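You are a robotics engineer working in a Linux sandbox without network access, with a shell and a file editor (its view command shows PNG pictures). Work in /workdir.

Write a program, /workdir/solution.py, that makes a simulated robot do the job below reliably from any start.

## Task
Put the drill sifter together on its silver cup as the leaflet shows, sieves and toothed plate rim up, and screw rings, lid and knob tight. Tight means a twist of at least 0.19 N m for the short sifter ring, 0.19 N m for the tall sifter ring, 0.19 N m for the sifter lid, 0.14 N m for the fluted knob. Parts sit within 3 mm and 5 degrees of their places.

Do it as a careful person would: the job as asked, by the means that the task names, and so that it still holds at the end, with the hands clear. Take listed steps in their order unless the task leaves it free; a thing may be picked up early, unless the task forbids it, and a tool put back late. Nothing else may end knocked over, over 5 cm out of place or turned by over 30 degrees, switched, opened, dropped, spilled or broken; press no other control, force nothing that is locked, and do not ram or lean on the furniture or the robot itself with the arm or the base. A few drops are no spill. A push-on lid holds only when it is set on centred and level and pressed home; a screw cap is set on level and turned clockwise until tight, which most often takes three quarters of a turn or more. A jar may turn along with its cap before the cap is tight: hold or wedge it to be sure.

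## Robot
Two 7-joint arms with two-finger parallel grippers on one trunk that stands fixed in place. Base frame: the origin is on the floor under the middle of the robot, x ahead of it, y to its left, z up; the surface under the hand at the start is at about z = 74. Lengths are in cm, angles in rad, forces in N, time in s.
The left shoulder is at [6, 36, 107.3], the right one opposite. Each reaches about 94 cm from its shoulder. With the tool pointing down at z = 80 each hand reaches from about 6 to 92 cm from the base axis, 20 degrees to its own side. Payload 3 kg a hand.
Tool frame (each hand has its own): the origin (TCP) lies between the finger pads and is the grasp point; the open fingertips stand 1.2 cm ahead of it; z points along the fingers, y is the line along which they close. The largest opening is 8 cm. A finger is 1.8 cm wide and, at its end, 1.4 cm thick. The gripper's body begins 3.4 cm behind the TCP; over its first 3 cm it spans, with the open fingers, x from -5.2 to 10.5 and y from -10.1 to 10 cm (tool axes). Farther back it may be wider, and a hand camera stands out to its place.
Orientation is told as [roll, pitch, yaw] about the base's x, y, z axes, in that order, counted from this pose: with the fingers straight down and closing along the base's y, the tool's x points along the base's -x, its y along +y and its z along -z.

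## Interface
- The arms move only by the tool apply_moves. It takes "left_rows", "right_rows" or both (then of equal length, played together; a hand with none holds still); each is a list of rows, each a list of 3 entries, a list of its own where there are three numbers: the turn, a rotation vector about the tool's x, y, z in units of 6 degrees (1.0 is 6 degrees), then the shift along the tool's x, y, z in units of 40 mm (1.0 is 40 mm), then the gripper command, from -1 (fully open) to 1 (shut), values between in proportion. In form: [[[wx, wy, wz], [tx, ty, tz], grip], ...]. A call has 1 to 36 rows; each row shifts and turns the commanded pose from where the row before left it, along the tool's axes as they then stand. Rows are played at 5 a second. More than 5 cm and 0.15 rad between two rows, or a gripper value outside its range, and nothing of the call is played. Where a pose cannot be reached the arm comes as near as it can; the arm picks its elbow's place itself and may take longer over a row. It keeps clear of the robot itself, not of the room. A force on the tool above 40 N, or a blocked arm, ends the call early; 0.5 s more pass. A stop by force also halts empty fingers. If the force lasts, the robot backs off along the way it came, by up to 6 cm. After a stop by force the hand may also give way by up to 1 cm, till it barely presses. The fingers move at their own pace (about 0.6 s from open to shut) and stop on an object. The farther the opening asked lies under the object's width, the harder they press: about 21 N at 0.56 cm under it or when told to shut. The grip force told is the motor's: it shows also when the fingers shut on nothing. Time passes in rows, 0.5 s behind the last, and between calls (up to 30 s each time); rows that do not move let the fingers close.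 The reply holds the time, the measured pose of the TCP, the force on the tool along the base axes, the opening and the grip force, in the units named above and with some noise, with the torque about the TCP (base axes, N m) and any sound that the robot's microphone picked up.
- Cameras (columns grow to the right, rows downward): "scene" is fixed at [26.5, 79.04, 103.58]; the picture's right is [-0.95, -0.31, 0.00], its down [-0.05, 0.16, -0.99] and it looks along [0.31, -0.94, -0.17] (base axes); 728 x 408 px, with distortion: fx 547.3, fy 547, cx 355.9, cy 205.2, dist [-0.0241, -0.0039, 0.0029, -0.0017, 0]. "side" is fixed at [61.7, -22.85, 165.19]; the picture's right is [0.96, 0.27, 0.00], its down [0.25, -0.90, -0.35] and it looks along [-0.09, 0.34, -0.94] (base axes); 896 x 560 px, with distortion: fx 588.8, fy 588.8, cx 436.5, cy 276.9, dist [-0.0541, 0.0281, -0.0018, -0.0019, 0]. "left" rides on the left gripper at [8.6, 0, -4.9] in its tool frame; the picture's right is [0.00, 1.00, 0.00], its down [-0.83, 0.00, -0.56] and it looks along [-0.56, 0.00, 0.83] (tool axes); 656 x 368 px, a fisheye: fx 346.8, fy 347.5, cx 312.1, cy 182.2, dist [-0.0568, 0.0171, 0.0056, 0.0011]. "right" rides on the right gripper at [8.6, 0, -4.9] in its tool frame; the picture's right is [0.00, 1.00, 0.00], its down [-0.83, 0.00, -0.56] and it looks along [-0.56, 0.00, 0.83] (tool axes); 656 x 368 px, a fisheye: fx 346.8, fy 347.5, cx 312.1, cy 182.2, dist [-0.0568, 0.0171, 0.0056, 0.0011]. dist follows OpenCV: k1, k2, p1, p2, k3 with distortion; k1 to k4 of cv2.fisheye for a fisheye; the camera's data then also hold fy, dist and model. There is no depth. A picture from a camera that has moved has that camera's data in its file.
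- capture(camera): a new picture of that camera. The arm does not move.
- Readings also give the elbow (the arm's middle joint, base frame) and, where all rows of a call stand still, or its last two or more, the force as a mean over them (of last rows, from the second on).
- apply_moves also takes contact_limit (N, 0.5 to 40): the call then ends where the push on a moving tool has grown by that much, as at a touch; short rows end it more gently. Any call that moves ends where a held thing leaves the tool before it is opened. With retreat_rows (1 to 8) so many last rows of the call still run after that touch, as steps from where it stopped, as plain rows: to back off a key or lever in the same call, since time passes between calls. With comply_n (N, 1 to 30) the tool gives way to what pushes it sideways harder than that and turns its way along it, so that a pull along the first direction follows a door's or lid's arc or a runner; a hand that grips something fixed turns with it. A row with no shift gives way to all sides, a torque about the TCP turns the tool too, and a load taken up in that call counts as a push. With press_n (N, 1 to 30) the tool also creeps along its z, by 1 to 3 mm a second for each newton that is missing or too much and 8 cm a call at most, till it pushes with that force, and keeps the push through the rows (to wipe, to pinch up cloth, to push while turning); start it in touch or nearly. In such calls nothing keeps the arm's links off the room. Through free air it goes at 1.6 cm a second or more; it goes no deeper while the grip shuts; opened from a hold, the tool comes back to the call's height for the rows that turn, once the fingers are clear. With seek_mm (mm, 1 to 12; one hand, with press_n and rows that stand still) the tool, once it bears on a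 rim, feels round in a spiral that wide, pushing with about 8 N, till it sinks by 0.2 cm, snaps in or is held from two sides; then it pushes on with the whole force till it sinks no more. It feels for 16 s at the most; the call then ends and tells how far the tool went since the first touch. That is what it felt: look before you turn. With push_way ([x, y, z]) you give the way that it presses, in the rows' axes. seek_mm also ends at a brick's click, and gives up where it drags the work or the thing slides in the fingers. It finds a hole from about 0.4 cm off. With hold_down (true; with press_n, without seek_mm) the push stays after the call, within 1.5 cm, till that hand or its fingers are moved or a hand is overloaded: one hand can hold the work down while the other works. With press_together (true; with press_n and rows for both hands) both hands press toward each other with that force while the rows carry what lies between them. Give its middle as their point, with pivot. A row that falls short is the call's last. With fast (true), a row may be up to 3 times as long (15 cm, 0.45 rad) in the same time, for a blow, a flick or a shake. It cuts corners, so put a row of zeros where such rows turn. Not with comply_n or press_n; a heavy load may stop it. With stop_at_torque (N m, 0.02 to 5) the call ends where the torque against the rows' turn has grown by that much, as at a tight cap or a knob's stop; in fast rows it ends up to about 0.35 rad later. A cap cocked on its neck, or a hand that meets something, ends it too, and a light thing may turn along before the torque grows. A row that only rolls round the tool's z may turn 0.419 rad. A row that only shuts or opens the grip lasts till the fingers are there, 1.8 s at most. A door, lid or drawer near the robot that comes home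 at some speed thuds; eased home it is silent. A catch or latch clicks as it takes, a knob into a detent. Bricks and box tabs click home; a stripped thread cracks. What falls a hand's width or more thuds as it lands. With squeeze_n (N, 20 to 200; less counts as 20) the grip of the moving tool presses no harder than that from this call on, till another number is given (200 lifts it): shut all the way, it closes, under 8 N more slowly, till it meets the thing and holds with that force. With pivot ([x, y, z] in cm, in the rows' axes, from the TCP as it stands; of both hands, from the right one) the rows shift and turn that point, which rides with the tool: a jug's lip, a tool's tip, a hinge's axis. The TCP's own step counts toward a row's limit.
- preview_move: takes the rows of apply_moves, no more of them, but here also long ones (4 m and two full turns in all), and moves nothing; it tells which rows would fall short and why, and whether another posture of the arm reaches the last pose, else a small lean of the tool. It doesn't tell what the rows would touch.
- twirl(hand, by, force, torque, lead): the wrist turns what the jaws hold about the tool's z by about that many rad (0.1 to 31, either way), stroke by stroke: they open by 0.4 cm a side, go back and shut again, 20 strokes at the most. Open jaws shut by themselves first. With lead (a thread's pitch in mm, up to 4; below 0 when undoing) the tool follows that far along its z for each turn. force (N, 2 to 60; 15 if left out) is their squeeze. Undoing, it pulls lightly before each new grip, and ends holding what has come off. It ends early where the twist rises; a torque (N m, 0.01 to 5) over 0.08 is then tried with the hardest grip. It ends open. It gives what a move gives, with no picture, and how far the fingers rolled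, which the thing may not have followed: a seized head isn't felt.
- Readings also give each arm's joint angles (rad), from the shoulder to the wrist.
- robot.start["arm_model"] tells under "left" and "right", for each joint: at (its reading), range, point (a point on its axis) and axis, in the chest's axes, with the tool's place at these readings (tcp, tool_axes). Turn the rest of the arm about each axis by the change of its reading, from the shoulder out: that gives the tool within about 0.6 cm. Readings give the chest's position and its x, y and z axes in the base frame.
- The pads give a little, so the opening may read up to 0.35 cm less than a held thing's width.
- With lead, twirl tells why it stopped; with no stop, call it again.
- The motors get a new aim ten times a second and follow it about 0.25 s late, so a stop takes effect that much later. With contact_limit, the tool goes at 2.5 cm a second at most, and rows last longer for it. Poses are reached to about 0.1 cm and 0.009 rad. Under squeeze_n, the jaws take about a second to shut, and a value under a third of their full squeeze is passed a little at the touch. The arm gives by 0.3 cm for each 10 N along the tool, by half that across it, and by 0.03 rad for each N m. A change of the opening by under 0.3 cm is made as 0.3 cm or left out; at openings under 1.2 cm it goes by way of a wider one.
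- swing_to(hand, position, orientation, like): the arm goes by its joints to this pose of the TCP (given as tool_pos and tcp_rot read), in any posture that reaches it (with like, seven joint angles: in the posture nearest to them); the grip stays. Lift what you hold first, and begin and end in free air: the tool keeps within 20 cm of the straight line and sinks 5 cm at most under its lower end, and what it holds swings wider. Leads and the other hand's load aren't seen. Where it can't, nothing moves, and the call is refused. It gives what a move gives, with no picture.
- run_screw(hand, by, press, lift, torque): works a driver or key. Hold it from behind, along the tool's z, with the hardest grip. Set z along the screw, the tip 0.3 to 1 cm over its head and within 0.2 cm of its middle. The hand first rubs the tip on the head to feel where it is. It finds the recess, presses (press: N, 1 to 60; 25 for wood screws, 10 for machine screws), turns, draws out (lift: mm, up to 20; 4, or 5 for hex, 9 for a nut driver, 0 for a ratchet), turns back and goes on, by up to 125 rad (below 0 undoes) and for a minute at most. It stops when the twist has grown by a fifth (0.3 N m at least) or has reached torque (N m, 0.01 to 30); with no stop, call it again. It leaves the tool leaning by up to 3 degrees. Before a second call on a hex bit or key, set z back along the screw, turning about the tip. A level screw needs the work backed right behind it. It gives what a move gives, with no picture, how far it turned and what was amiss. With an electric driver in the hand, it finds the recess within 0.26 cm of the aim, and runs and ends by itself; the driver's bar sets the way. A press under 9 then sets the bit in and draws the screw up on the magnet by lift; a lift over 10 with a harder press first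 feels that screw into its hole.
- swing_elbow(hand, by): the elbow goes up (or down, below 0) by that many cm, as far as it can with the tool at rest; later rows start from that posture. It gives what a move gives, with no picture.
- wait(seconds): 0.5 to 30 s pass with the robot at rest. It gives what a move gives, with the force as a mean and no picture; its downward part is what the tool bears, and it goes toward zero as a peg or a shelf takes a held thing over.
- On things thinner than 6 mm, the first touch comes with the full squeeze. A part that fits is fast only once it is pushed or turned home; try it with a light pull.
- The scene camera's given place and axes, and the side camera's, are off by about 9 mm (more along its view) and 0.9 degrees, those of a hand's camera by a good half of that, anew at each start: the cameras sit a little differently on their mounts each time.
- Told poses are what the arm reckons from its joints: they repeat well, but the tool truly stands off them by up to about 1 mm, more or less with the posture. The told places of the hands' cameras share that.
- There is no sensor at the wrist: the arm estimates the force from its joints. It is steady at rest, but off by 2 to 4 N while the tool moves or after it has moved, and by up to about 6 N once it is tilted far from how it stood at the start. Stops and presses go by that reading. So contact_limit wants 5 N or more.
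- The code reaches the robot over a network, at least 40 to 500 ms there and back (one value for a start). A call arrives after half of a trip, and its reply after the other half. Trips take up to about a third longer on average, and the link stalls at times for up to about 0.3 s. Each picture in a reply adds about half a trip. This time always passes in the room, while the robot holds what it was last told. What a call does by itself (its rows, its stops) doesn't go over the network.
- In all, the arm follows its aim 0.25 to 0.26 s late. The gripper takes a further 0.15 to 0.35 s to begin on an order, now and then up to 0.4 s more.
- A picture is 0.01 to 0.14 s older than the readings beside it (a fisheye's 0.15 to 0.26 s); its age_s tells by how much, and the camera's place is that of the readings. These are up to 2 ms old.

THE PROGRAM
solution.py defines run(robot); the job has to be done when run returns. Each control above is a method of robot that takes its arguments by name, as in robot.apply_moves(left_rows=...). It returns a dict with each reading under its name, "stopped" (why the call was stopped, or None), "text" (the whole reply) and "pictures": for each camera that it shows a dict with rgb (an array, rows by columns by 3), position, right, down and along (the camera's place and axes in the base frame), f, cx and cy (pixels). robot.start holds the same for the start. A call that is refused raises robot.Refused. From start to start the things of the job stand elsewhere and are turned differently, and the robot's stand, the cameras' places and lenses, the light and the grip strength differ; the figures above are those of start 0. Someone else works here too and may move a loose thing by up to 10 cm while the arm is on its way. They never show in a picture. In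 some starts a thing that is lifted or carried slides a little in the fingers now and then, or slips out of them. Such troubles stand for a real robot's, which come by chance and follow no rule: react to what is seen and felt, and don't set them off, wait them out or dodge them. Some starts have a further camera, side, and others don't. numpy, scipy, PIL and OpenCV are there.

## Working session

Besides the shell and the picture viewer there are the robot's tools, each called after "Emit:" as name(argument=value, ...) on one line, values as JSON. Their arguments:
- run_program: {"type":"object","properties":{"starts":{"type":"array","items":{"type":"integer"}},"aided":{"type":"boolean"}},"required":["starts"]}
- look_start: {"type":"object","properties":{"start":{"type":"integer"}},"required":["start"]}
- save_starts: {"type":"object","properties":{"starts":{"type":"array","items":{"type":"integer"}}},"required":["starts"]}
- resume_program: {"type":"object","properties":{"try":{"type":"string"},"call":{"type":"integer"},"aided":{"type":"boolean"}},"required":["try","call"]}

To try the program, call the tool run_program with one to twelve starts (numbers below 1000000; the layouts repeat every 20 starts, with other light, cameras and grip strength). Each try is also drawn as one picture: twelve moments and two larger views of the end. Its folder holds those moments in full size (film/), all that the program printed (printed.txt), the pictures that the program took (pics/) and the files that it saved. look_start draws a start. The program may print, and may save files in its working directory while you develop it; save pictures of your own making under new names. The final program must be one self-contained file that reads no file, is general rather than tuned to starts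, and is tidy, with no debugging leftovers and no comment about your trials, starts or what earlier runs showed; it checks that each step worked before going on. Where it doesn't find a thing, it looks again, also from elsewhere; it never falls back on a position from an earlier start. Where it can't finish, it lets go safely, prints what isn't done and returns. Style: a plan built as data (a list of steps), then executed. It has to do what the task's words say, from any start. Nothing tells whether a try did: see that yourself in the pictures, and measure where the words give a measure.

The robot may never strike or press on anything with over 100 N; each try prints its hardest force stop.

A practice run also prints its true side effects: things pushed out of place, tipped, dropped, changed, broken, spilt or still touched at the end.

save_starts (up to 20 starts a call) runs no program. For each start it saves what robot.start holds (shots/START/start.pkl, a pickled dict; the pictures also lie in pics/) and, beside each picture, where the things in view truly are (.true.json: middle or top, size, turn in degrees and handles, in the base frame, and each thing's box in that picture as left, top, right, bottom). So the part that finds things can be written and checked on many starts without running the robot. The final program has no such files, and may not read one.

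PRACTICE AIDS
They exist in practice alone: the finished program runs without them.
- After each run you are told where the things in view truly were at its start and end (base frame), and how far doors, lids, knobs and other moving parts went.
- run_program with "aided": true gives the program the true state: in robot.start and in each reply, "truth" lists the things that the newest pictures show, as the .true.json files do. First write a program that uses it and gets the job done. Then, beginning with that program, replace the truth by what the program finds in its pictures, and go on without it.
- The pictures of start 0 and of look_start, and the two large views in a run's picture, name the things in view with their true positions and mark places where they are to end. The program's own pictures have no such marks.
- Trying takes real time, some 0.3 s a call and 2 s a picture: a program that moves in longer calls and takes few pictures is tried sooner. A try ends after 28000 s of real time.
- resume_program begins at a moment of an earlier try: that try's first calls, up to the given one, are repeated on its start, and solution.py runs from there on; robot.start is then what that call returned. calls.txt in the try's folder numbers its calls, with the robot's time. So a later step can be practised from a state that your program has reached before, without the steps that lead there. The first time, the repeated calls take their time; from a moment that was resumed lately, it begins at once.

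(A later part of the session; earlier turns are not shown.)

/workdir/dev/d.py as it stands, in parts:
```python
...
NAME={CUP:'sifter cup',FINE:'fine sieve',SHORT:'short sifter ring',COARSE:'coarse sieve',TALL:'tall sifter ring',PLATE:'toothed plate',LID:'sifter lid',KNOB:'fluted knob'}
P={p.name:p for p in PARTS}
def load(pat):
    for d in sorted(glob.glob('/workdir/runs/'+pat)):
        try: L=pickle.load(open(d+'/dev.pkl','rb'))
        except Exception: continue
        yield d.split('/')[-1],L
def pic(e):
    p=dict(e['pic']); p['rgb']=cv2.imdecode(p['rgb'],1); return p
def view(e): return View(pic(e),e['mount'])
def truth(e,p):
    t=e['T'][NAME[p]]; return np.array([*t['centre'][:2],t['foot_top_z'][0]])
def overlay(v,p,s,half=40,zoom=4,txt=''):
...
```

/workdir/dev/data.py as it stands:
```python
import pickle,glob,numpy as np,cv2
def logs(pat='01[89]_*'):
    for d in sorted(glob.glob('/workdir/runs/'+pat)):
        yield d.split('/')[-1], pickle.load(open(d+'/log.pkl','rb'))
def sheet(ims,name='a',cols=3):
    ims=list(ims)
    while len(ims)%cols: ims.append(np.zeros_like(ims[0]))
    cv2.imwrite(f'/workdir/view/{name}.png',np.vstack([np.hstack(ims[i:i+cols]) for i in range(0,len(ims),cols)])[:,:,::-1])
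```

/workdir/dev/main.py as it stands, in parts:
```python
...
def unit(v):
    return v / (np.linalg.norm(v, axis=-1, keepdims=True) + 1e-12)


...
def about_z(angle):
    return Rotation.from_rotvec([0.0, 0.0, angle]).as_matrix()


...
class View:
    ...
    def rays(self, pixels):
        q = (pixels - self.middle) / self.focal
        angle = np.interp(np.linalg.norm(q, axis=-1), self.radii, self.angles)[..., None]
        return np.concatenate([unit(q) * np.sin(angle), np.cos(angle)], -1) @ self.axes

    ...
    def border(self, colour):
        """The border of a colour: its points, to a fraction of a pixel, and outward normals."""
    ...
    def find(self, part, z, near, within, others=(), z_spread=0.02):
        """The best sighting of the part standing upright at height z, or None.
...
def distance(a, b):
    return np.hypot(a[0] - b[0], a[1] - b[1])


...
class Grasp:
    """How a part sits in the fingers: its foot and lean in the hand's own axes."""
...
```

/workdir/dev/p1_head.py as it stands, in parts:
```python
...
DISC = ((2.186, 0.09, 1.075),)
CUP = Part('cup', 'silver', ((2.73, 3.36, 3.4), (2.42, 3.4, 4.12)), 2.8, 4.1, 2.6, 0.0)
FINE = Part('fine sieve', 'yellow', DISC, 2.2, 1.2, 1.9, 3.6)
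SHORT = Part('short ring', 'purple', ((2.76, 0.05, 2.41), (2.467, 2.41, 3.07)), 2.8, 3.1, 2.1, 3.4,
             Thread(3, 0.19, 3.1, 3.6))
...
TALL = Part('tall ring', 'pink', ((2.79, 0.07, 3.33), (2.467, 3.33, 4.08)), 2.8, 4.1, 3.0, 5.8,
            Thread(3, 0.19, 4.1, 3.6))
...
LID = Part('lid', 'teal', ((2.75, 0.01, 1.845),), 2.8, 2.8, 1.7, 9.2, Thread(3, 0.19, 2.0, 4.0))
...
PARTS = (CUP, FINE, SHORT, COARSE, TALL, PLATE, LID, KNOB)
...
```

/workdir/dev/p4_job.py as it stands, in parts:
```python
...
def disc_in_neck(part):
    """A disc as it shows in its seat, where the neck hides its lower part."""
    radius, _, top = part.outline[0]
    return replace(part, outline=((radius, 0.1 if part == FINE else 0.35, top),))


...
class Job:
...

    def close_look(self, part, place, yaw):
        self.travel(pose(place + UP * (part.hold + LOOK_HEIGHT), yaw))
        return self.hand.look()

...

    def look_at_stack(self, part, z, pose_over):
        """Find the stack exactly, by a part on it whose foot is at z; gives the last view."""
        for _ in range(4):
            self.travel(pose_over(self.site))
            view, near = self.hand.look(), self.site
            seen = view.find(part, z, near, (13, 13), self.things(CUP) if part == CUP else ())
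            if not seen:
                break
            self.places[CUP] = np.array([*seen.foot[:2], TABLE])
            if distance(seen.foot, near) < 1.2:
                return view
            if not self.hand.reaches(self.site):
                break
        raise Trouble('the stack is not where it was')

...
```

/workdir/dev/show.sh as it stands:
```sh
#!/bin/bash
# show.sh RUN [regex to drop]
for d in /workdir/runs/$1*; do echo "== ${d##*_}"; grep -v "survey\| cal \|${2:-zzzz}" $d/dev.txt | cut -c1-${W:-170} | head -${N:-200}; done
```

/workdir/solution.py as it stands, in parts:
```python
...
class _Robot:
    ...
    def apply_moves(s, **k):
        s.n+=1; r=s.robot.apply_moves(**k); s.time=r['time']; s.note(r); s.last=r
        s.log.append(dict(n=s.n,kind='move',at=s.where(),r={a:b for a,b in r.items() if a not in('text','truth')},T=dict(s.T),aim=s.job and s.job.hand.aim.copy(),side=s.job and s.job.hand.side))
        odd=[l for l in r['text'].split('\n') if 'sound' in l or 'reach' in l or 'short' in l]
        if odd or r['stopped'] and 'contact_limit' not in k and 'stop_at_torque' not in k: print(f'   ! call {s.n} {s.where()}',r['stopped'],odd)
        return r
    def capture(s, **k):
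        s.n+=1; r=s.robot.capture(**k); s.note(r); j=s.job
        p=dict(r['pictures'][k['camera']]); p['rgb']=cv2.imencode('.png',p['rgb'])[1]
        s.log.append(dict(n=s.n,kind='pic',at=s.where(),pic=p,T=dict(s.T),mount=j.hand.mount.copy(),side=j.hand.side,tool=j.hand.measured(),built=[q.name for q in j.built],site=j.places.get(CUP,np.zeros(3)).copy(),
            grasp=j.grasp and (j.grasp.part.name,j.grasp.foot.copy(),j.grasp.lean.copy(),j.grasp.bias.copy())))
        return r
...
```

```bash
cd /workdir/dev; W=150 N=400 ./show.sh 025_start11 "peck\|grip" | head -75; ls /workdir/runs/025_start11; grep -i -A14 "end" /workdir/runs/025_start11/printed.txt | head -30
```

```text
== start11
[33 t60] seat right est [64.17, -8.08, 77.63] fine s[64.2, -8.0] z77.6 t0 y164 cup[64.2, -8.0] z74.0 t0 y92 under cup[64.2, -8.0] z74.0 t0 y92
[35 t61] DONE fine s[64.2, -8.0] z77.6 t0 y164 site [64.17, -8.08] cup[64.2, -8.0] z74.0 t0 y92
   ~ call 46: sifter cup [64.2, -8.0, 76.0] -> [62.0, -9.0, 76.0] tilt 0
   ~ call 46: fine sieve [64.2, -8.0, 78.2] -> [62.2, -9.0, 78.6] tilt 26
   ~ call 46: short sifter ring [64.0, -8.0, 79.9] -> [62.0, -9.0, 79.6] tilt 0
[46 t85] seat right est [64.0, -8.1, 78.38] short [62.0, -9.0] z78.0 t0 y-168 cup[62.0, -9.0] z74.0 t0 y99 under fine s[62.2, -9.0] z77.1 t26 y161
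[54 t103]   s22 a5.2 h0.42 left13.6 shor+64 e [0.1, 0.1] cupyaw 97.0 0.25 None
[60 t118]   s22 a5.2 h0.28 left8.4 shor+129 e [0.4, 0.2] cupyaw 95.0 0.25 None
[66 t130]   s29 a1.0 h0.25 left7.5 shor+76 e [0.3, 0.3] cupyaw 93.0 0.21 row 12T
[72 t146]   s22 a5.2 h0.22 left2.3 shor+33 e [0.4, 0.5] cupyaw -125.0 0.25 None
[78 t158]   s22 a2.3 h0.21 left0.0 shor+34 e [0.2, 0.0] cupyaw 112.0 0.25 None
[84 t168]   s29 a1.0 h0.24 left-0.1 shor+36 e [0.2, 0.2] cupyaw 103.0 0.21 row 5 T
[90 t178]   s29 a1.0 h0.20 left-1.1 shor-7 e [0.2, 0.1] cupyaw 90.0  None
[96 t189]   s29 a1.0 h0.17 left-2.1 shor-63 e [0.1, 0.0] cupyaw 89.0 0.21 None
[102 t201]   s29 a1.0 h0.13 left-3.1 shor-121 e [0.1, 0.0] cupyaw 90.0 0.21 None
[108 t213]   s29 a1.0 h0.11 left-4.1 shor-173 e [0.2, 0.2] cupyaw 86.0 0.21 None
[114 t224]   s29 a1.0 h0.07 left-5.1 shor+130 e [0.2, 0.1] cupyaw 85.0 0.21 None
[120 t235]   s29 a1.0 h0.02 left-6.1 shor+70 e [0.1, 0.1] cupyaw 84.0 0.21 None
[126 t246]   s29 a1.0 h0.01 left-7.1 shor+15 e [0.3, 0.1] cupyaw 82.0 0.21 None
[132 t255]   s29 a1.0 h0.02 left-7.2 shor+10 e [0.4, 0.2] cupyaw 76.0 0.21 row 5 T
[138 t266]   s29 a1.0 h-0.02 left-8.2 shor+7 e [0.1, -0.0] cupyaw 33.0  None
[144 t275]   s29 a1.0 h0.02 left-8.3 shor+5 e [0.4, 0.2] cupyaw 26.0 0.21 row 5 T
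[144 t275] DONE short [64.8, -6.9] z77.4 t0 y124 shor+5 site [64.44, -7.14] cup[64.8, -6.9] z74.0 t0 y26
[166 t321] seat left est [64.88, -6.85, 80.0] coarse[64.8, -6.9] z80.0 t0 y-27 cup[64.8, -6.9] z74.0 t0 y26 under short [64.8, -6.9] z77.4 t0 y124
[168 t322] DONE coarse[64.8, -6.9] z80.0 t0 y-27 site [64.88, -6.85] cup[64.8, -6.9] z74.0 t0 y26
[179 t343] seat left est [64.81, -6.89, 80.63] tall r[64.8, -6.9] z80.4 t0 y32 cup[64.8, -6.9] z74.0 t0 y26 under coarse[64.8, -6.9] z80.0 t0 y-27
[185 t356]   s22 a5.2 h0.46 left13.6 tall+68 e [0.2, -0.0] cupyaw 20.0 0.25 None
[191 t372]   s22 a5.2 h0.33 left8.4 tall+146 e [0.2, -0.3] cupyaw 5.0 0.25 None
[197 t384]   s29 a1.0 h0.28 left7.4 tall+97 e [0.3, -0.1] cupyaw -3.0 0.21 None
[203 t397]   s22 a5.2 h0.10 left2.2 tall+169 e [0.3, -0.1] cupyaw -10.0 0.25 None
[209 t410]   s22 a2.2 h0.05 left0.0 tall+45 e [0.2, 0.0] cupyaw -15.0 0.25 None
[215 t421]   s29 a1.0 h0.06 left-0.8 tall+10 e [0.4, -0.2] cupyaw -26.0 0.21 row 11T
[221 t432]   s29 a1.0 h0.04 left-1.8 tall+6 e [0.2, -0.5] cupyaw -77.0  None
[227 t441]   s29 a1.0 h0.05 left-1.8 tall+6 e [0.2, -0.2] cupyaw -82.0 0.21 row 4 T
[227 t441] DONE tall r[67.3, -8.6] z79.8 t0 y-70 shor+5 tall+6 site [67.06, -8.4] cup[67.3, -8.6] z74.0 t0 y-82
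[238 t462] seat left est [67.36, -8.67, 83.43] toothe[67.3, -8.6] z83.4 t0 y83 cup[67.3, -8.6] z74.0 t0 y-82 under tall r[67.3, -8.6] z79.8 t0 y-70
[240 t464] DONE toothe[67.3, -8.6] z83.4 t0 y83 site [67.36, -8.67] cup[67.3, -8.6] z74.0 t0 y-82
[252 t491] seat right est [67.22, -8.74, 84.07] lid[67.3, -8.8] z83.8 t0 y-118 cup[67.3, -8.8] z74.0 t0 y-82 under toothe[67.3, -8.8] z83.4 t0 y81
[258 t505]   s22 a5.2 h0.32 left13.6 lid+63 e [0.2, 0.1] cupyaw -83.0 0.25 None
[264 t520]   s22 a5.2 h0.16 left8.4 lid+126 e [0.2, 0.1] cupyaw -84.0 0.25 None
[270 t532]   s29 a1.0 h0.13 left7.4 lid+70 e [0.1, 0.0] cupyaw -84.0 0.21 None
[276 t547]   s22 a5.2 h-0.02 left2.2 lid+138 e [0.2, 0.2] cupyaw -90.0 0.25 None
[282 t559]   s22 a2.2 h-0.09 left0.0 lid+15 e [0.2, 0.2] cupyaw -96.0 0.25 None
[288 t568]   s29 a1.0 h-0.05 left-0.1 lid+11 e [0.2, 0.3] cupyaw -99.0 0.21 row 5 T
[294 t579]   s29 a1.0 h-0.10 left-1.1 lid+7 e [0.5, 0.1] cupyaw -152.0  None
[300 t588]   s29 a1.0 h-0.05 left-1.2 lid+7 e [0.2, 0.3] cupyaw -159.0 0.21 row 5 T
[300 t588] DONE lid[68.5, -7.9] z83.2 t0 y172 shor+6 tall+5 lid+7 site [68.25, -8.2] cup[68.5, -7.9] z74.0 t0 y-159
[311 t610] seat right est [68.48, -7.88, 85.85] knob[68.7, -7.5] z85.7 t0 y-82 cup[68.7, -7.5] z74.0 t0 y-159 under lid[68.7, -7.5] z83.2 t0 y171
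[317 t625]   s22 a5.2 h0.48 left32.5 knob+63 e [0.2, 0.1] cupyaw -160.0 0.25 None
[323 t639]   s22 a5.2 h0.40 left27.3 knob+125 e [0.2, 0.0] cupyaw -161.0 0.25 None
[329 t651]   s29 a1.0 h0.42 left26.8 knob+94 e [0.1, 0.1] cupyaw -162.0 0.21 row 9 T
[335 t666]   s22 a5.2 h0.31 left21.6 knob+158 e [0.2, 0.1] cupyaw -162.0 0.25 None
[341 t681]   s22 a5.2 h0.23 left16.4 knob-139 e [0.2, 0.2] cupyaw -163.0 0.25 None
[347 t695]   s22 a5.2 h0.15 left11.2 knob-77 e [0.1, 0.1] cupyaw -164.0 0.25 None
[353 t710]   s22 a5.2 h0.07 left6.0 knob-14 e [0.2, 0.1] cupyaw -164.0 0.25 None
[359 t724]   s22 a5.2 h-0.04 left0.8 knob+48 e [0.2, 0.1] cupyaw -165.0 0.25 None
[365 t734]   s22 a0.8 h-0.02 left0.0 knob+15 e [0.2, 0.2] cupyaw -169.0 0.25 None
[371 t743]   s29 a1.0 h-0.01 left-0.1 knob+11 e [0.3, 0.3] cupyaw -175.0 0.21 row 5 T
[377 t754]   s29 a1.0 h-0.06 left-1.1 knob+0 e [0.4, 0.5] cupyaw 170.0  None
[383 t764]   s29 a1.0 h-0.02 left-1.3 knob+0 e [0.3, 0.4] cupyaw 161.0 0.21 row 5 T
[383 t764] DONE knob[70.1, -5.9] z85.1 t0 y-121 shor+6 tall+6 lid+6 knob+0 site [69.83, -6.28] cup[70.1, -5.9] z74.0 t0 y161
END shor+6 tall+6 lid+6 knob+0 ['cup', 'fine ', 'short', 'coars', 'tall ', 'tooth', 'lid', 'knob']
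calls.txt
dev.pkl
dev.txt
film
film.png
pics
printed.txt
solution.py
END shor+6 tall+6 lid+6 knob+0 ['cup', 'fine ', 'short', 'coars', 'tall ', 'tooth', 'lid', 'knob']
```

```bash
cd /workdir/dev; cat > u6.py <<'E'
from d import *
import re
# drift per stroke, in the shoulder's radial frame
rows=[]
for name,L in load('025_*'):
    prev=None
    for i,e in enumerate(L):
        if e['kind']=='pic' and 'stroke' in e['at']:
            # moves after: descend, press, lift
            ms=[m for m in L[i+1:i+4] if m['kind']=='move']
            if len(ms)<3 or 'press' not in ms[1]['at']: continue
            c0=np.array(e['T']['sifter cup']['centre'][:2]); cs=[np.array(m['T']['sifter cup']['centre'][:2]) for m in ms]
            sh=np.array([6,36 if e['side']=='left' else -36]); u=unit(c0-sh); R=np.array([u,[-u[1],u[0]]])
            s=e['side']; tp=[np.array(m['r'][s+'_tool_pos'][:2]) for m in ms]
            dy=(e['tool'][3]-ms[1]['r'][s+'_tcp_rot'][2])%(2*np.pi)
            rows.append((name,s,e['built'][-1],dy,*(R@(cs[0]-c0)),*(R@(cs[1]-cs[0])),*(R@(cs[2]-cs[1])),*(R@(tp[1]-tp[0])),distance(c0,sh)))
for side in('left','right'):
  for lo,hi in((0,.5),(.5,1.3),(1.3,4),(4,6)):
    a=np.array([r[3:] for r in rows if r[1]==side and lo<=r[3]<hi])
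    if len(a): print(side,lo,hi,len(a),'desc/press/lift/tool mean',np.round(a[:,1:9].mean(0),2),'sd',np.round(a[:,1:9].std(0),2))
E
python u6.py
```

```text
left 0 0.5 42 desc/press/lift/tool mean [ 0.03 -0.    0.22  0.08 -0.    0.    0.26  0.03] sd [0.05 0.03 0.14 0.08 0.02 0.01 0.1  0.07]
left 0.5 1.3 62 desc/press/lift/tool mean [ 0.02  0.    0.32  0.06 -0.04  0.    0.27 -0.05] sd [0.03 0.03 0.23 0.18 0.08 0.04 0.12 0.12]
left 1.3 4 16 desc/press/lift/tool mean [ 0.02  0.    0.2   0.06 -0.03 -0.01  0.12 -0.08] sd [0.03 0.02 0.16 0.08 0.05 0.04 0.07 0.13]
left 4 6 76 desc/press/lift/tool mean [ 0.   -0.    0.25  0.02 -0.01  0.    0.18  0.03] sd [0.01 0.02 0.16 0.17 0.03 0.03 0.11 0.11]
right 0 0.5 20 desc/press/lift/tool mean [0.02 0.02 0.23 0.04 0.   0.   0.24 0.03] sd [0.03 0.04 0.11 0.07 0.01 0.02 0.08 0.05]
right 0.5 1.3 37 desc/press/lift/tool mean [ 0.03  0.    0.28 -0.   -0.07  0.01  0.28 -0.02] sd [0.05 0.04 0.18 0.14 0.09 0.04 0.15 0.11]
right 1.3 4 8 desc/press/lift/tool mean [ 0.    0.01  0.17 -0.02 -0.01  0.01  0.22 -0.03] sd [0.01 0.03 0.13 0.13 0.03 0.02 0.07 0.07]
right 4 6 38 desc/press/lift/tool mean [ 0.02 -0.01  0.23  0.03 -0.02  0.01  0.19  0.03] sd [0.04 0.02 0.25 0.12 0.05 0.02 0.13 0.11]
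```

```bash
cd /workdir/dev; cat > u7.py <<'E'
from d import *
import sys
for name,L in load(sys.argv[1]):
    out=[]
    for i,e in enumerate(L):
        if e['kind']=='move' and e['at'][-2:]==['release','grip'] and 'seat' in e['at']:
            b=L[i-1]; pics=[m for m in L[:i] if m['kind']=='pic' and m['grasp']]
            part=P[pics[-1]['grasp'][0]]
            c0,c1=(np.array(m['T']['sifter cup']['centre'][:2]) for m in(b,e))
            t=b['T'][NAME[part]]; off=(np.array(t['centre'][:2])-c0)@about_z(b['aim'][3])[:2,:2]
            seek=e['r']['time']-L[i-2].get('r',b['r'])['time']>10
            out.append(f"{part.name[:2]}({off[0]:+.1f},{off[1]:+.1f}){'S' if seek else ''}"+(f" J{distance(c0,c1):.1f}" if distance(c0,c1)>.25 else '')+(f" h{t['foot_top_z'][0]-74-part.seat-.6:.1f}" if part in(SHORT,TALL,LID) else ''))
    print(name[4:],*out)
E
python u7.py '025_*'; cd ../runs; grep -h "  s29" 025_*/dev.txt | awk '{l=$6; sub("left","",l); s=($NF ~ /T$/)? $(NF-1) $NF : $NF; if (l+0>5) print "loose",s; }' | sort | uniq -c; grep -h "  s22" 025_*/dev.txt | grep -v None
```

```text
start10 fi(+0.0,+0.0) sh(+0.1,+0.0) h0.4 co(+0.0,-0.1) ta(-0.0,-0.2) h0.3
start11 fi(+0.0,+0.0) sh(-0.2,+0.1) J2.4 h0.4 co(+0.0,+0.0) ta(+0.0,+0.0) h0.2 to(+0.0,+0.0) li(-0.0,-0.1) h0.2 kn(-0.3,-0.1)
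start12 fi(+0.0,+0.0) sh(-0.1,+0.1) h0.3 co(-0.1,+0.1) ta(+0.0,+0.1) h0.3 to(+0.1,-0.1)S li(-0.0,-0.1) h0.4 kn(+0.1,-0.1)
start13 fi(-0.1,+0.1)S sh(-0.0,+0.1) h0.4 co(+0.0,+0.0) ta(-0.1,+0.1) h0.4 to(+0.1,+0.1) li(+0.0,+0.0) h-0.0 kn(+0.0,+0.0)
start15 fi(+0.0,+0.0) sh(-0.1,-0.1) h0.3
start17 fi(+0.0,+0.0) sh(+0.0,+0.1) h0.3
start18 fi(+0.1,-0.1) sh(+0.0,+0.0) h0.3 co(-0.0,+0.1)S
start19 fi(+0.0,+0.0)S sh(+0.0,+0.0) h0.4 co(-0.1,-0.1)S ta(+0.0,+0.0) h0.3 to(+0.0,+0.0) li(+0.0,+0.0) h0.4 kn(+0.1,-0.1)
start2 fi(+0.0,+0.0) sh(+0.1,-0.0) h0.3 co(+0.0,+0.0) ta(+0.1,-0.1) h0.4 to(+0.1,-0.1) li(+0.1,-0.0) h0.3 kn(-0.1,+0.0)
start6 fi(+0.0,-0.1)
start8 fi(+0.0,+0.0) sh(-0.1,-0.0) h0.3 co(-0.0,+0.1)
start9 fi(+0.1,-0.1) sh(+0.0,-0.1) h0.3 co(+0.1,-0.1) ta(+0.0,+0.0) h0.3 to(+0.0,+0.0) li(+0.0,+0.0) h0.4 kn(+0.0,+0.0)
      1 loose 5T
      1 loose 6T
      1 loose 7T
      1 loose 9T
     23 loose None
      1 loose row11T
      2 loose row12T
[127 t221]   s22 a5.2 h0.44 left12.9 tall+19 e [-0.0, 0.0] cupyaw -126.0 0.25 row 6 T
[313 t578]   s22 a5.2 h0.33 left20.1 knob+76 e [-0.0, 0.1] cupyaw 103.0 0.25 row 6 T
[115 t238]   s22 a2.2 h0.09 left1.7 shor+126 e [0.1, -0.1] cupyaw 41.0 0.25 row 5 T
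[67 t121]   s22 a5.2 h0.43 left12.8 shor+29 e [0.2, -0.1] cupyaw 62.0 0.25 row 7 T
[235 t436]   s22 a5.2 h0.51 left18.5 lid-28 e [0.1, 0.1] cupyaw 18.0 0.25 row 5 T
[342 t667]   s22 a5.2 h0.01 left0.9 knob+62 e [0.2, 0.1] cupyaw -100.0 0.25 row 19T
[85 t140]   s22 a5.2 h0.64 left17.9 shor-61 e [-0.0, -0.0] cupyaw 19.0 0.25 row 6 T
```

```bash
cd /workdir/dev; cat > u8.py <<'E'
from d import *
import sys,collections
res=collections.defaultdict(list); tiles=[]
for name,L in load('02[345]_*'):
    for i,e in enumerate(L):
        if e['kind']!='pic': continue
        top=P[e['built'][-1]]
        if e['at'][-2:]==['seat','look_at_stack']:
            kind='peek'
        elif e['at'][-1]=='lay_in' or e['at'][-2:]==['lay_in','close_look']: kind='after'; top=PARTS[len(e['built'])]
        else: continue
        v=view(e); shape=disc_in_neck(top) if top.outline==DISC else top
        t=truth(e,top); s=v.find(shape,74+top.seat,t[:2],(5,5))
        if not s: print('none',name,top.name); continue
        er=(s.foot-t)[:2]@about_z(e['tool'][3])[:2,:2]
        res[kind,top.name].append((*er,s.cover))
        if top==FINE and kind=='peek' and name[:3]=='025': tiles.append(overlay(v,shape,s,64,2,name[9:]+str(np.round(er,2))))
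for k,a in sorted(res.items()):
    a=np.array(a); print(k,len(a),'mean',a.mean(0).round(2),'sd',a.std(0).round(2),'max',np.abs(a[:,:2]).max(0).round(2))
sheet(tiles[:12],4)
E
python u8.py; cat data.py
```

```text
('after', 'coarse sieve') 13 mean [-0.07 -0.02  0.74] sd [0.11 0.13 0.12] max [0.26 0.26]
('after', 'fine sieve') 22 mean [-0.05  0.02  0.95] sd [0.07 0.12 0.04] max [0.19 0.22]
('after', 'toothed plate') 10 mean [-0.05 -0.03  0.79] sd [0.07 0.12 0.12] max [0.2  0.24]
('peek', 'coarse sieve') 11 mean [ 0.01 -0.01  0.82] sd [0.09 0.13 0.07] max [0.19 0.22]
('peek', 'cup') 22 mean [-0.07 -0.    0.91] sd [0.08 0.12 0.05] max [0.21 0.22]
('peek', 'fine sieve') 17 mean [-0.05  0.03  0.93] sd [0.09 0.12 0.06] max [0.21 0.22]
('peek', 'lid') 10 mean [0.04 0.01 0.99] sd [0.09 0.1  0.03] max [0.21 0.2 ]
('peek', 'short ring') 16 mean [ 0.01 -0.    0.89] sd [0.07 0.1  0.04] max [0.18 0.17]
('peek', 'tall ring') 10 mean [-0.01  0.01  0.79] sd [0.05 0.11 0.03] max [0.09 0.18]
('peek', 'toothed plate') 10 mean [-0.04  0.04  0.82] sd [0.11 0.1  0.08] max [0.24 0.19]
import pickle,glob,numpy as np,cv2
def logs(pat='01[89]_*'):
    for d in sorted(glob.glob('/workdir/runs/'+pat)):
        yield d.split('/')[-1], pickle.load(open(d+'/log.pkl','rb'))
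def sheet(ims,name='a',cols=3):
    ims=list(ims)
    while len(ims)%cols: ims.append(np.zeros_like(ims[0]))
    cv2.imwrite(f'/workdir/view/{name}.png',np.vstack([np.hstack(ims[i:i+cols]) for i in range(0,len(ims),cols)])[:,:,::-1])
```

View /workdir/view/a.png

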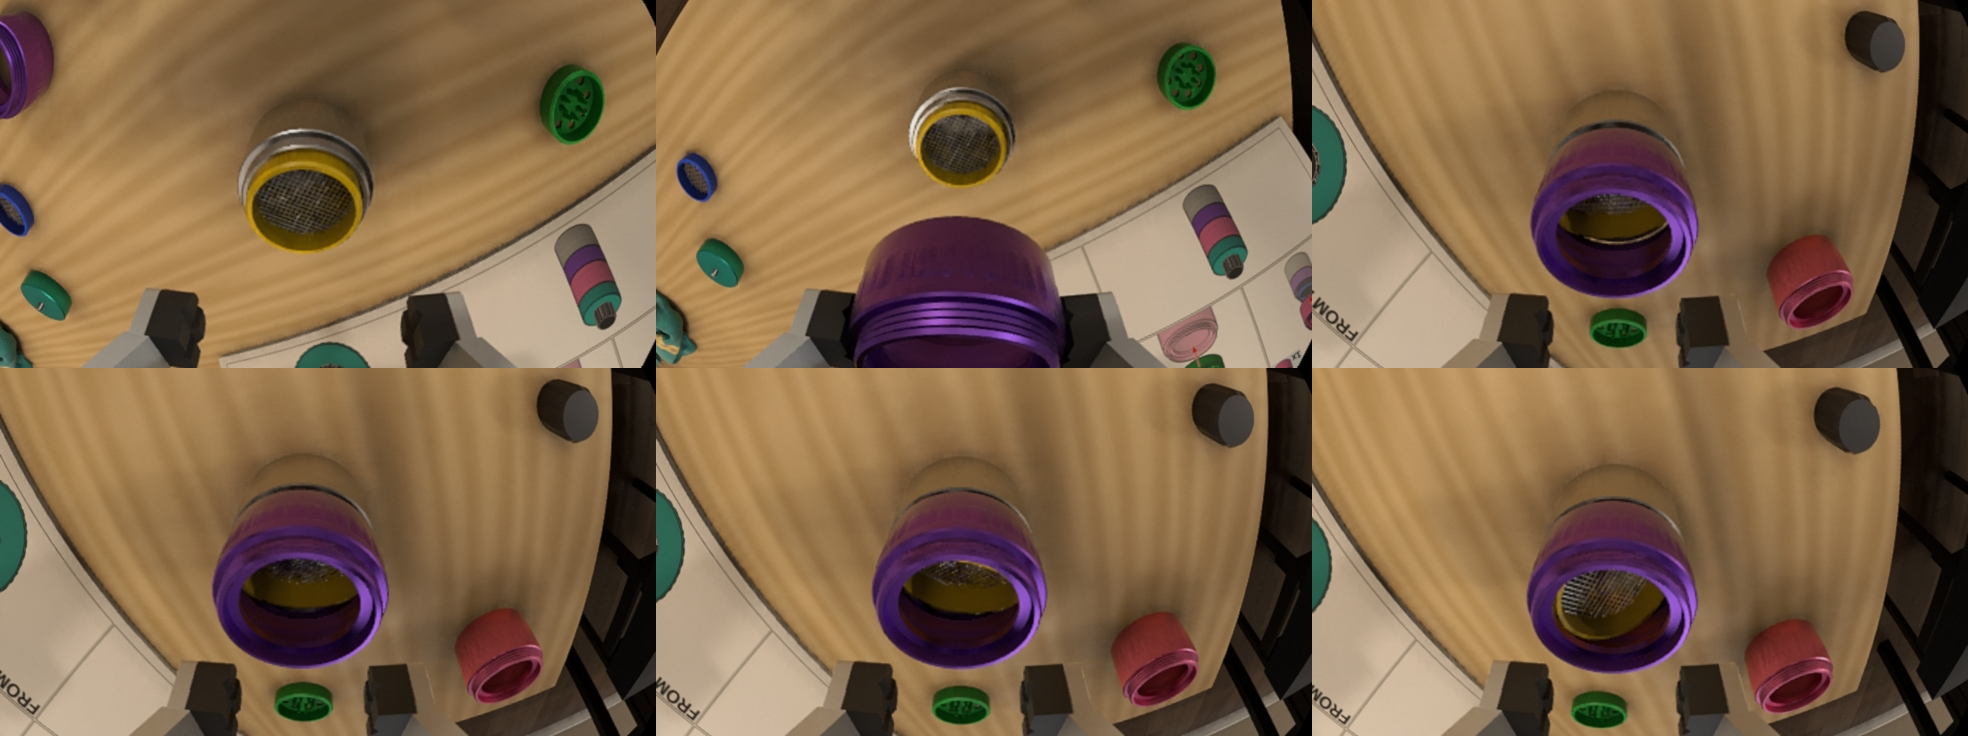

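View /workdir/view/4.png

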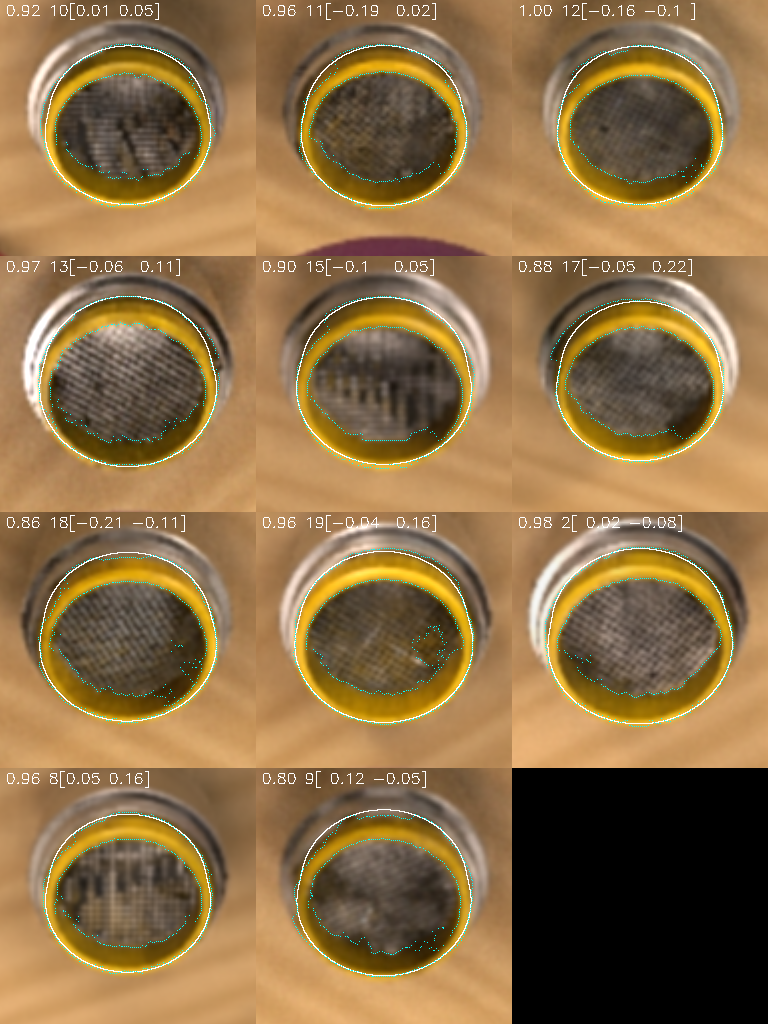

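```bash
cd /workdir/dev; sed -n 43,48p ../runs/025_start11/calls.txt | cut -c1-150; cat > x3.py <<'E'
LIFT=0.35
def run(robot):
    def show(r,tag):
        print(tag,[(t['name'][:9],t['centre'],t['tilt']) for t in r['truth'] if t['name'] in('sifter cup','fine sieve','short sifter ring')])
    r=robot.apply_moves(right_rows=[[[0,0,0],[0,0,-LIFT/4],1],[[0,0,0],[0,0,0],1]]); show(r,'up')
    r=robot.apply_moves(right_rows=[[[0,0,0],[0,0,0],-0.75]]); show(r,'open')
    r=robot.wait(seconds=0.5); r=robot.capture(camera='right'); show(r,'after')
E
cp x3.py ../solution.py
```

```text
43 79.9 s apply_moves
44 80.3 s capture
45 83.1 s apply_moves
46 84.6 s apply_moves
47 87.8 s apply_moves
48 89.1 s apply_moves
```

Emit:
resume_program(try="025_start11", call=45, aided=true)

```text
start 11: the program ran to its end; ended at 88 s after 4 calls; force stops 0; side effects: none; picture: runs/026_start11/film.png
truly, at the start (base frame, cm): sifter cup middle [64.3, -8.0, 76.0], turned 92.0 degrees; fine sieve middle [54.9, -22.6, 74.6], turned 164.0 degrees; coarse sieve middle [56.8, 22.0, 74.6], turned -45.0 degrees; toothed plate middle [66.3, 15.7, 74.6], turned 119.0 degrees; short sifter ring middle [62.0, 0.9, 75.5], turned 94.0 degrees; tall sifter ring middle [54.9, 10.9, 76.0], turned 31.0 degrees; sifter lid middle [52.6, -5.0, 75.4], turned -109.0 degrees; fluted knob middle [47.2, 9.3, 75.0], turned -85.0 degrees; leaflet middle [82.9, 7.8, 87.3], turned -89.0 degrees; teal t-shirt middle [57.6, -61.0, 76.4], its own corners (two of the hem, then the upper outer ends) [[56.9, -58.0, 74.1], [55.7, -60.2, 74.1], [59.9, -65.9, 74.1], [49.6, -59.4, 74.7]], the middle of its top edge [63.7, -60.9, 75.0], 23% lying open
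truly, at the end (base frame, cm): sifter cup middle [62.7, -7.8, 76.0], turned 97.0 degrees; fine sieve middle [62.7, -7.7, 78.2], turned 159.0 degrees; coarse sieve middle [56.8, 22.0, 74.6], turned -45.0 degrees; toothed plate middle [66.3, 15.7, 74.6], turned 119.0 degrees; short sifter ring middle [62.7, -7.8, 79.6], turned -170.0 degrees; tall sifter ring middle [54.9, 10.9, 76.0], turned 31.0 degrees; sifter lid middle [52.6, -5.0, 75.4], turned -109.0 degrees; fluted knob middle [47.2, 9.3, 75.0], turned -85.0 degrees; leaflet middle [82.9, 7.8, 87.3], turned -89.0 degrees
up [('sifter cu', [64.2, -8.0, 76.0], 0), ('fine siev', [64.2, -8.0, 78.2], 0), ('short sif', [64.0, -8.0, 80.2], 0)]
open [('sifter cu', [62.7, -7.8, 76.0], 0), ('fine siev', [62.7, -7.7, 78.2], 0), ('short sif', [62.7, -7.8, 79.6], 0)]
after [('sifter cu', [62.7, -7.8, 76.0], 0), ('fine siev', [62.7, -7.7, 78.2], 0), ('short sif', [62.7, -7.8, 79.6], 0)]
```

```bash
cd /workdir/dev; sed -i 's/\[0,0,-LIFT\/4\]/[-0.12\/4,-0.03\/4,0]/' x3.py; cp x3.py ../solution.py
```

```text
(no output)
```

Emit:
resume_program(try="025_start11", call=45, aided=true)

```text
start 11: the program ran to its end; ended at 88 s after 4 calls; force stops 0; side effects: none; picture: runs/027_start11/film.png
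truly, at the start (base frame, cm): sifter cup middle [64.3, -8.0, 76.0], turned 92.0 degrees; fine sieve middle [54.9, -22.6, 74.6], turned 164.0 degrees; coarse sieve middle [56.8, 22.0, 74.6], turned -45.0 degrees; toothed plate middle [66.3, 15.7, 74.6], turned 119.0 degrees; short sifter ring middle [62.0, 0.9, 75.5], turned 94.0 degrees; tall sifter ring middle [54.9, 10.9, 76.0], turned 31.0 degrees; sifter lid middle [52.6, -5.0, 75.4], turned -109.0 degrees; fluted knob middle [47.2, 9.3, 75.0], turned -85.0 degrees; leaflet middle [82.9, 7.8, 87.3], turned -89.0 degrees; teal t-shirt middle [57.6, -61.0, 76.4], its own corners (two of the hem, then the upper outer ends) [[56.9, -58.0, 74.1], [55.7, -60.2, 74.1], [59.9, -65.9, 74.1], [49.6, -59.4, 74.7]], the middle of its top edge [63.7, -60.9, 75.0], 23% lying open
truly, at the end (base frame, cm): sifter cup middle [64.2, -8.0, 76.0], turned 92.0 degrees; fine sieve middle [64.2, -8.0, 78.2], turned 162.0 degrees; coarse sieve middle [56.8, 22.0, 74.6], turned -45.0 degrees; toothed plate middle [66.3, 15.7, 74.6], turned 119.0 degrees; short sifter ring middle [64.2, -8.0, 79.6], turned -175.0 degrees; tall sifter ring middle [54.9, 10.9, 76.0], turned 31.0 degrees; sifter lid middle [52.6, -5.0, 75.4], turned -109.0 degrees; fluted knob middle [47.2, 9.3, 75.0], turned -85.0 degrees; leaflet middle [82.9, 7.8, 87.3], turned -89.0 degrees
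up [('sifter cu', [64.2, -8.0, 76.0], 0), ('fine siev', [64.2, -8.0, 78.2], 0), ('short sif', [64.1, -8.1, 79.9], 0)]
open [('sifter cu', [64.2, -8.0, 76.0], 0), ('fine siev', [64.2, -8.0, 78.2], 0), ('short sif', [64.2, -8.0, 79.6], 0)]
after [('sifter cu', [64.2, -8.0, 76.0], 0), ('fine siev', [64.2, -8.0, 78.2], 0), ('short sif', [64.2, -8.0, 79.6], 0)]
```

```bash
cd /workdir/dev; cat > u9.py <<'E'
from d import *
import sys,collections
def farfit(v,shape,s,free_r=False,cut=-0.35):
    pts,nrm=v.border(shape.colour); rays=v.rays(pts)
    R,_,top=shape.outline[-1]; z=s.foot[2]+top
    q=(v.origin+rays*((z-v.origin[2])/rays[:,2])[:,None])[:,:2]
    q2=(v.origin+v.rays(pts+nrm)*((z-v.origin[2])/v.rays(pts+nrm)[:,2])[:,None])[:,:2]
    c=s.foot[:2].copy(); away=unit(c-v.origin[:2]); r=R
    for w in(.25,.15,.1,.08):
        d=np.linalg.norm(q-c,axis=1); use=(np.abs(d-r)<w)&(unit(q-c)@away>cut)&(np.sum(unit(q2-q)*unit(q-c),1)>.6)
        g=least_squares(lambda g:np.r_[(np.linalg.norm(q[use]-g[:2],axis=1)-g[2])/.03,(g[2]-R)/(.02 if free_r else 1e-4)],[*c,r],loss='soft_l1').x; c,r=g[:2],g[2]
    return c,r-R
res=collections.defaultdict(list)
for name,L in load('02[345]_*'):
    for i,e in enumerate(L):
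        if e['kind']=='pic' and e['at'][-1]=='seat':   # hover look
            part=P[e['grasp'][0]]; top=P[e['built'][-1]]
            pk=[m for m in L[:i] if m['kind']=='pic' and m['at'][-1]=='look_at_stack'][-1]
            tk=[m for m in L[:i] if m['kind']=='pic' and m['at'][-1]=='close_look'][-1]
            Rz=about_z(e['tool'][3])[:2,:2]
            off=(truth(e,part)-truth(e,CUP))[:2]@Rz
            if np.abs(off).max()>.5: continue
            v=view(pk); shape=disc_in_neck(top) if top.outline==DISC else top
            s=v.find(shape,74+top.seat,truth(pk,top)[:2],(4,4))
            vt=view(tk); st=vt.find(part,74,truth(tk,part)[:2],(4,4)); Rt=about_z(tk['tool'][3])[:2,:2]
            row=[*off]
            for fr in(0,1):
                c,dr=farfit(v,shape,s,fr); ct,drt=farfit(vt,part,st,fr)
                row+=[((c-s.foot[:2])@Rz)[0],((ct-st.foot[:2])@Rt)[0]]
            res[part.name].append(row+[dr,drt])
pickle.dump(dict(res),open('u9.pkl','wb'))
for k,a in res.items():
    a=np.array(a); f=lambda x:f'{x.mean():+.2f}±{x.std():.2f}'
    print(k.ljust(13),len(a),'now x',f(a[:,0]),'y',f(a[:,1]),'| stack far',f(a[:,0]+a[:,2]),'both far',f(a[:,0]+a[:,2]-a[:,3]),'| free r',f(a[:,0]+a[:,4]),f(a[:,0]+a[:,4]-a[:,5]),'dr',f(a[:,6]),f(a[:,7]))
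E
python u9.py
```

```text
fine sieve    22 now x -0.05±0.09 y +0.02±0.06 | stack far -0.07±0.10 both far -0.08±0.12 | free r -0.18±0.14 -0.17±0.16 dr +0.09±0.10 +0.01±0.01
short ring    17 now x -0.03±0.10 y +0.01±0.11 | stack far -0.01±0.12 both far -0.03±0.12 | free r -0.03±0.12 -0.04±0.12 dr +0.01±0.01 +0.01±0.02
coarse sieve  16 now x +0.02±0.08 y +0.01±0.08 | stack far +0.01±0.09 both far +0.00±0.09 | free r -0.21±0.08 -0.21±0.08 dr +0.18±0.02 +0.01±0.01
tall ring     11 now x +0.04±0.05 y +0.04±0.07 | stack far +0.06±0.05 both far +0.06±0.05 | free r +0.01±0.06 +0.04±0.06 dr +0.04±0.01 +0.02±0.03
toothed plate 10 now x +0.01±0.06 y +0.05±0.05 | stack far +0.01±0.06 both far +0.01±0.06 | free r -0.19±0.06 -0.18±0.06 dr +0.17±0.01 +0.01±0.01
lid           10 now x -0.02±0.07 y -0.02±0.09 | stack far +0.02±0.05 both far +0.02±0.05 | free r -0.04±0.06 -0.03±0.06 dr +0.05±0.02 +0.01±0.01
knob          10 now x +0.04±0.08 y +0.02±0.10 | stack far +0.01±0.08 both far +0.00±0.08 | free r -0.02±0.08 -0.12±0.06 dr +0.03±0.01 -0.07±0.03
```

```bash
cd /workdir/dev; cat > u10.py <<'E'
from d import *
rows=[]
for name,L in load('02[345]_*'):
    laid=None
    for i,e in enumerate(L):
        if e['kind']=='pic' and e['at'][-2:]==['lay_in','close_look']: laid=(e['site'][:2].copy(),e['side'],truth(e,CUP),(truth(e,PARTS[len(e['built'])])-truth(e,CUP))[:2])
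        if e['kind']=='pic' and e['at'][-1]=='seat':
            part=P[e['grasp'][0]]
            if part not in(SHORT,TALL,LID) or not laid: continue
            Rz=about_z(e['tool'][3])[:2,:2]
            off=(truth(e,part)-truth(e,CUP))[:2]@Rz
            if np.abs(off).max()>.5 or distance(laid[2],truth(e,CUP))>.15: continue
            rows.append((e['side']==laid[1],*off,*(off+(laid[0]-e['site'][:2])@Rz),*laid[3]))
a=np.array(rows)
for same in(1,0):
    b=a[a[:,0]==same][:,1:]; print(same,len(b),'mean',b.mean(0).round(2),'sd',b.std(0).round(2),'avg of both',((b[:,:2]+b[:,2:4])/2).std(0).round(2))
    print(np.sort(np.hypot(*b[:,:2].T)).round(2)[-8:],np.sort(np.hypot(*b[:,2:4].T)).round(2)[-8:],np.sort(np.hypot(*((b[:,:2]+b[:,2:4])/2).T)).round(2)[-8:])
E
python u10.py
```

```text
1 30 mean [ 0.    0.02  0.06  0.01 -0.   -0.01] sd [0.09 0.1  0.1  0.11 0.05 0.04] avg of both [0.08 0.1 ]
[0.14 0.14 0.2  0.2  0.2  0.22 0.22 0.32] [0.16 0.17 0.19 0.22 0.24 0.24 0.24 0.37] [0.13 0.18 0.18 0.18 0.22 0.23 0.23 0.24]
0 6 mean [-0.05 -0.07 -0.06 -0.12  0.02 -0.03] sd [0.07 0.07 0.08 0.11 0.07 0.05] avg of both [0.05 0.08]
[0.  0.1 0.1 0.1 0.2 0.2] [0.09 0.1  0.1  0.16 0.23 0.32] [0.01 0.05 0.1  0.14 0.17 0.26]
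```

```bash
cd /workdir/dev; cat > u11.py <<'E'
from d import *
rows=[]
for name,L in load('02[35]_*'):
    for i,e in enumerate(L):
        if e['kind']=='move' and e['at'][-2:]==['release','grip'] and 'seat' in e['at']:
            b=L[i-1]; hv=[m for m in L[:i] if m['kind']=='pic' and m['grasp']][-1]
            if hv is not L[i-2]: continue
            part=P[hv['grasp'][0]]; g=Grasp(part,*hv['grasp'][1:])
            if part not in(SHORT,TALL,LID): continue
            Rz=about_z(hv['tool'][3])[:2,:2]
            class H: pass
            def est(m):
                r=m['r']; s=m['side']; A=Rotation.from_euler('xyz',r[s+'_tcp_rot']).as_matrix()
                return (np.array(r[s+'_tool_pos'])+A@g.foot)[:2]
            site=hv['site'][:2]
            rows.append([*((truth(b,part)-truth(b,CUP))[:2]@Rz),*((truth(b,part)[:2]-est(b))@Rz),*((est(b)-site)@Rz),*((site-truth(b,CUP)[:2])@Rz),*((est(L[i-3])-site)@Rz)])
a=np.array(rows); print(len(a)); print('total, inhand, tracking, peek, tracking at hover'); print(a.mean(0).round(2)); print(a.std(0).round(2)); print('inhand+peek',(a[:,2:4]+a[:,6:8]).std(0).round(2)); print(np.sort(np.hypot(*a[:,:2].T)).round(2))
E
python u11.py
```

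```text
24
total, inhand, tracking, peek, tracking at hover
[-0.01 -0.01  0.03 -0.    0.02 -0.01 -0.05  0.    0.    0.02]
[0.07 0.08 0.08 0.11 0.03 0.04 0.08 0.12 0.05 0.05]
inhand+peek [0.07 0.07]
[0.   0.   0.   0.   0.   0.   0.   0.   0.1  0.1  0.1  0.1  0.1  0.1
 0.1  0.1  0.14 0.14 0.14 0.14 0.14 0.14 0.2  0.22]
```

```bash
cd /workdir/dev; cat > u12.py <<'E'
from d import *
ims=[]
for name,L in load('025_start18'):
    e=[m for m in L if m['kind']=='pic' and m['at'][-1]=='close_look'][-1]; print(e['T']['tall sifter ring']); ims.append(pic(e)['rgb'])
    e=[m for m in L if m['n']==133][0]; print(e['T']['tall sifter ring'],e['r']['left_tool_pos'],e['r']['left_width'])
for name,L in load('025_start6'):
    e=[m for m in L if m['kind']=='pic' and m['n']>48][1]; print(e['T']['short sifter ring']); ims.append(pic(e)['rgb'])
    e=[m for m in L if m['n']==48][0]; print(e['r']['left_tool_pos'],e['r']['left_width'])
for name,L in load('025_start8'):
    for n in(35,152,168):
        e=[m for m in L if m['n']==n][0]; print(e['r']['left_tool_pos'],e['r']['left_width'])
sheet(ims,'a',2)
E
python u12.py
```

```text
{'name': 'tall sifter ring', 'centre': [56.0, 5.8, 76.8], 'size': [5.6, 5.6, 4.1], 'yaw': 163.0, 'tilt': 90, 'foot_top_z': [72.8, 80.8]}
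{'name': 'tall sifter ring', 'centre': [58.0, 4.5, 76.8], 'size': [5.6, 5.6, 4.1], 'yaw': 133.0, 'tilt': 90, 'foot_top_z': [73.3, 80.3]} [57.59, 3.09, 82.61] 0.0
{'name': 'short sifter ring', 'centre': [62.4, 6.4, 76.2], 'size': [5.6, 5.6, 3.1], 'yaw': 144.0, 'tilt': 15, 'foot_top_z': [73.9, 78.5]}
[58.38, 4.87, 81.75] 0.0
[50.02, 7.99, 82.07] 0.58
[52.0, 20.45, 87.57] 0.07
[52.22, 18.73, 88.51] 4.56
```

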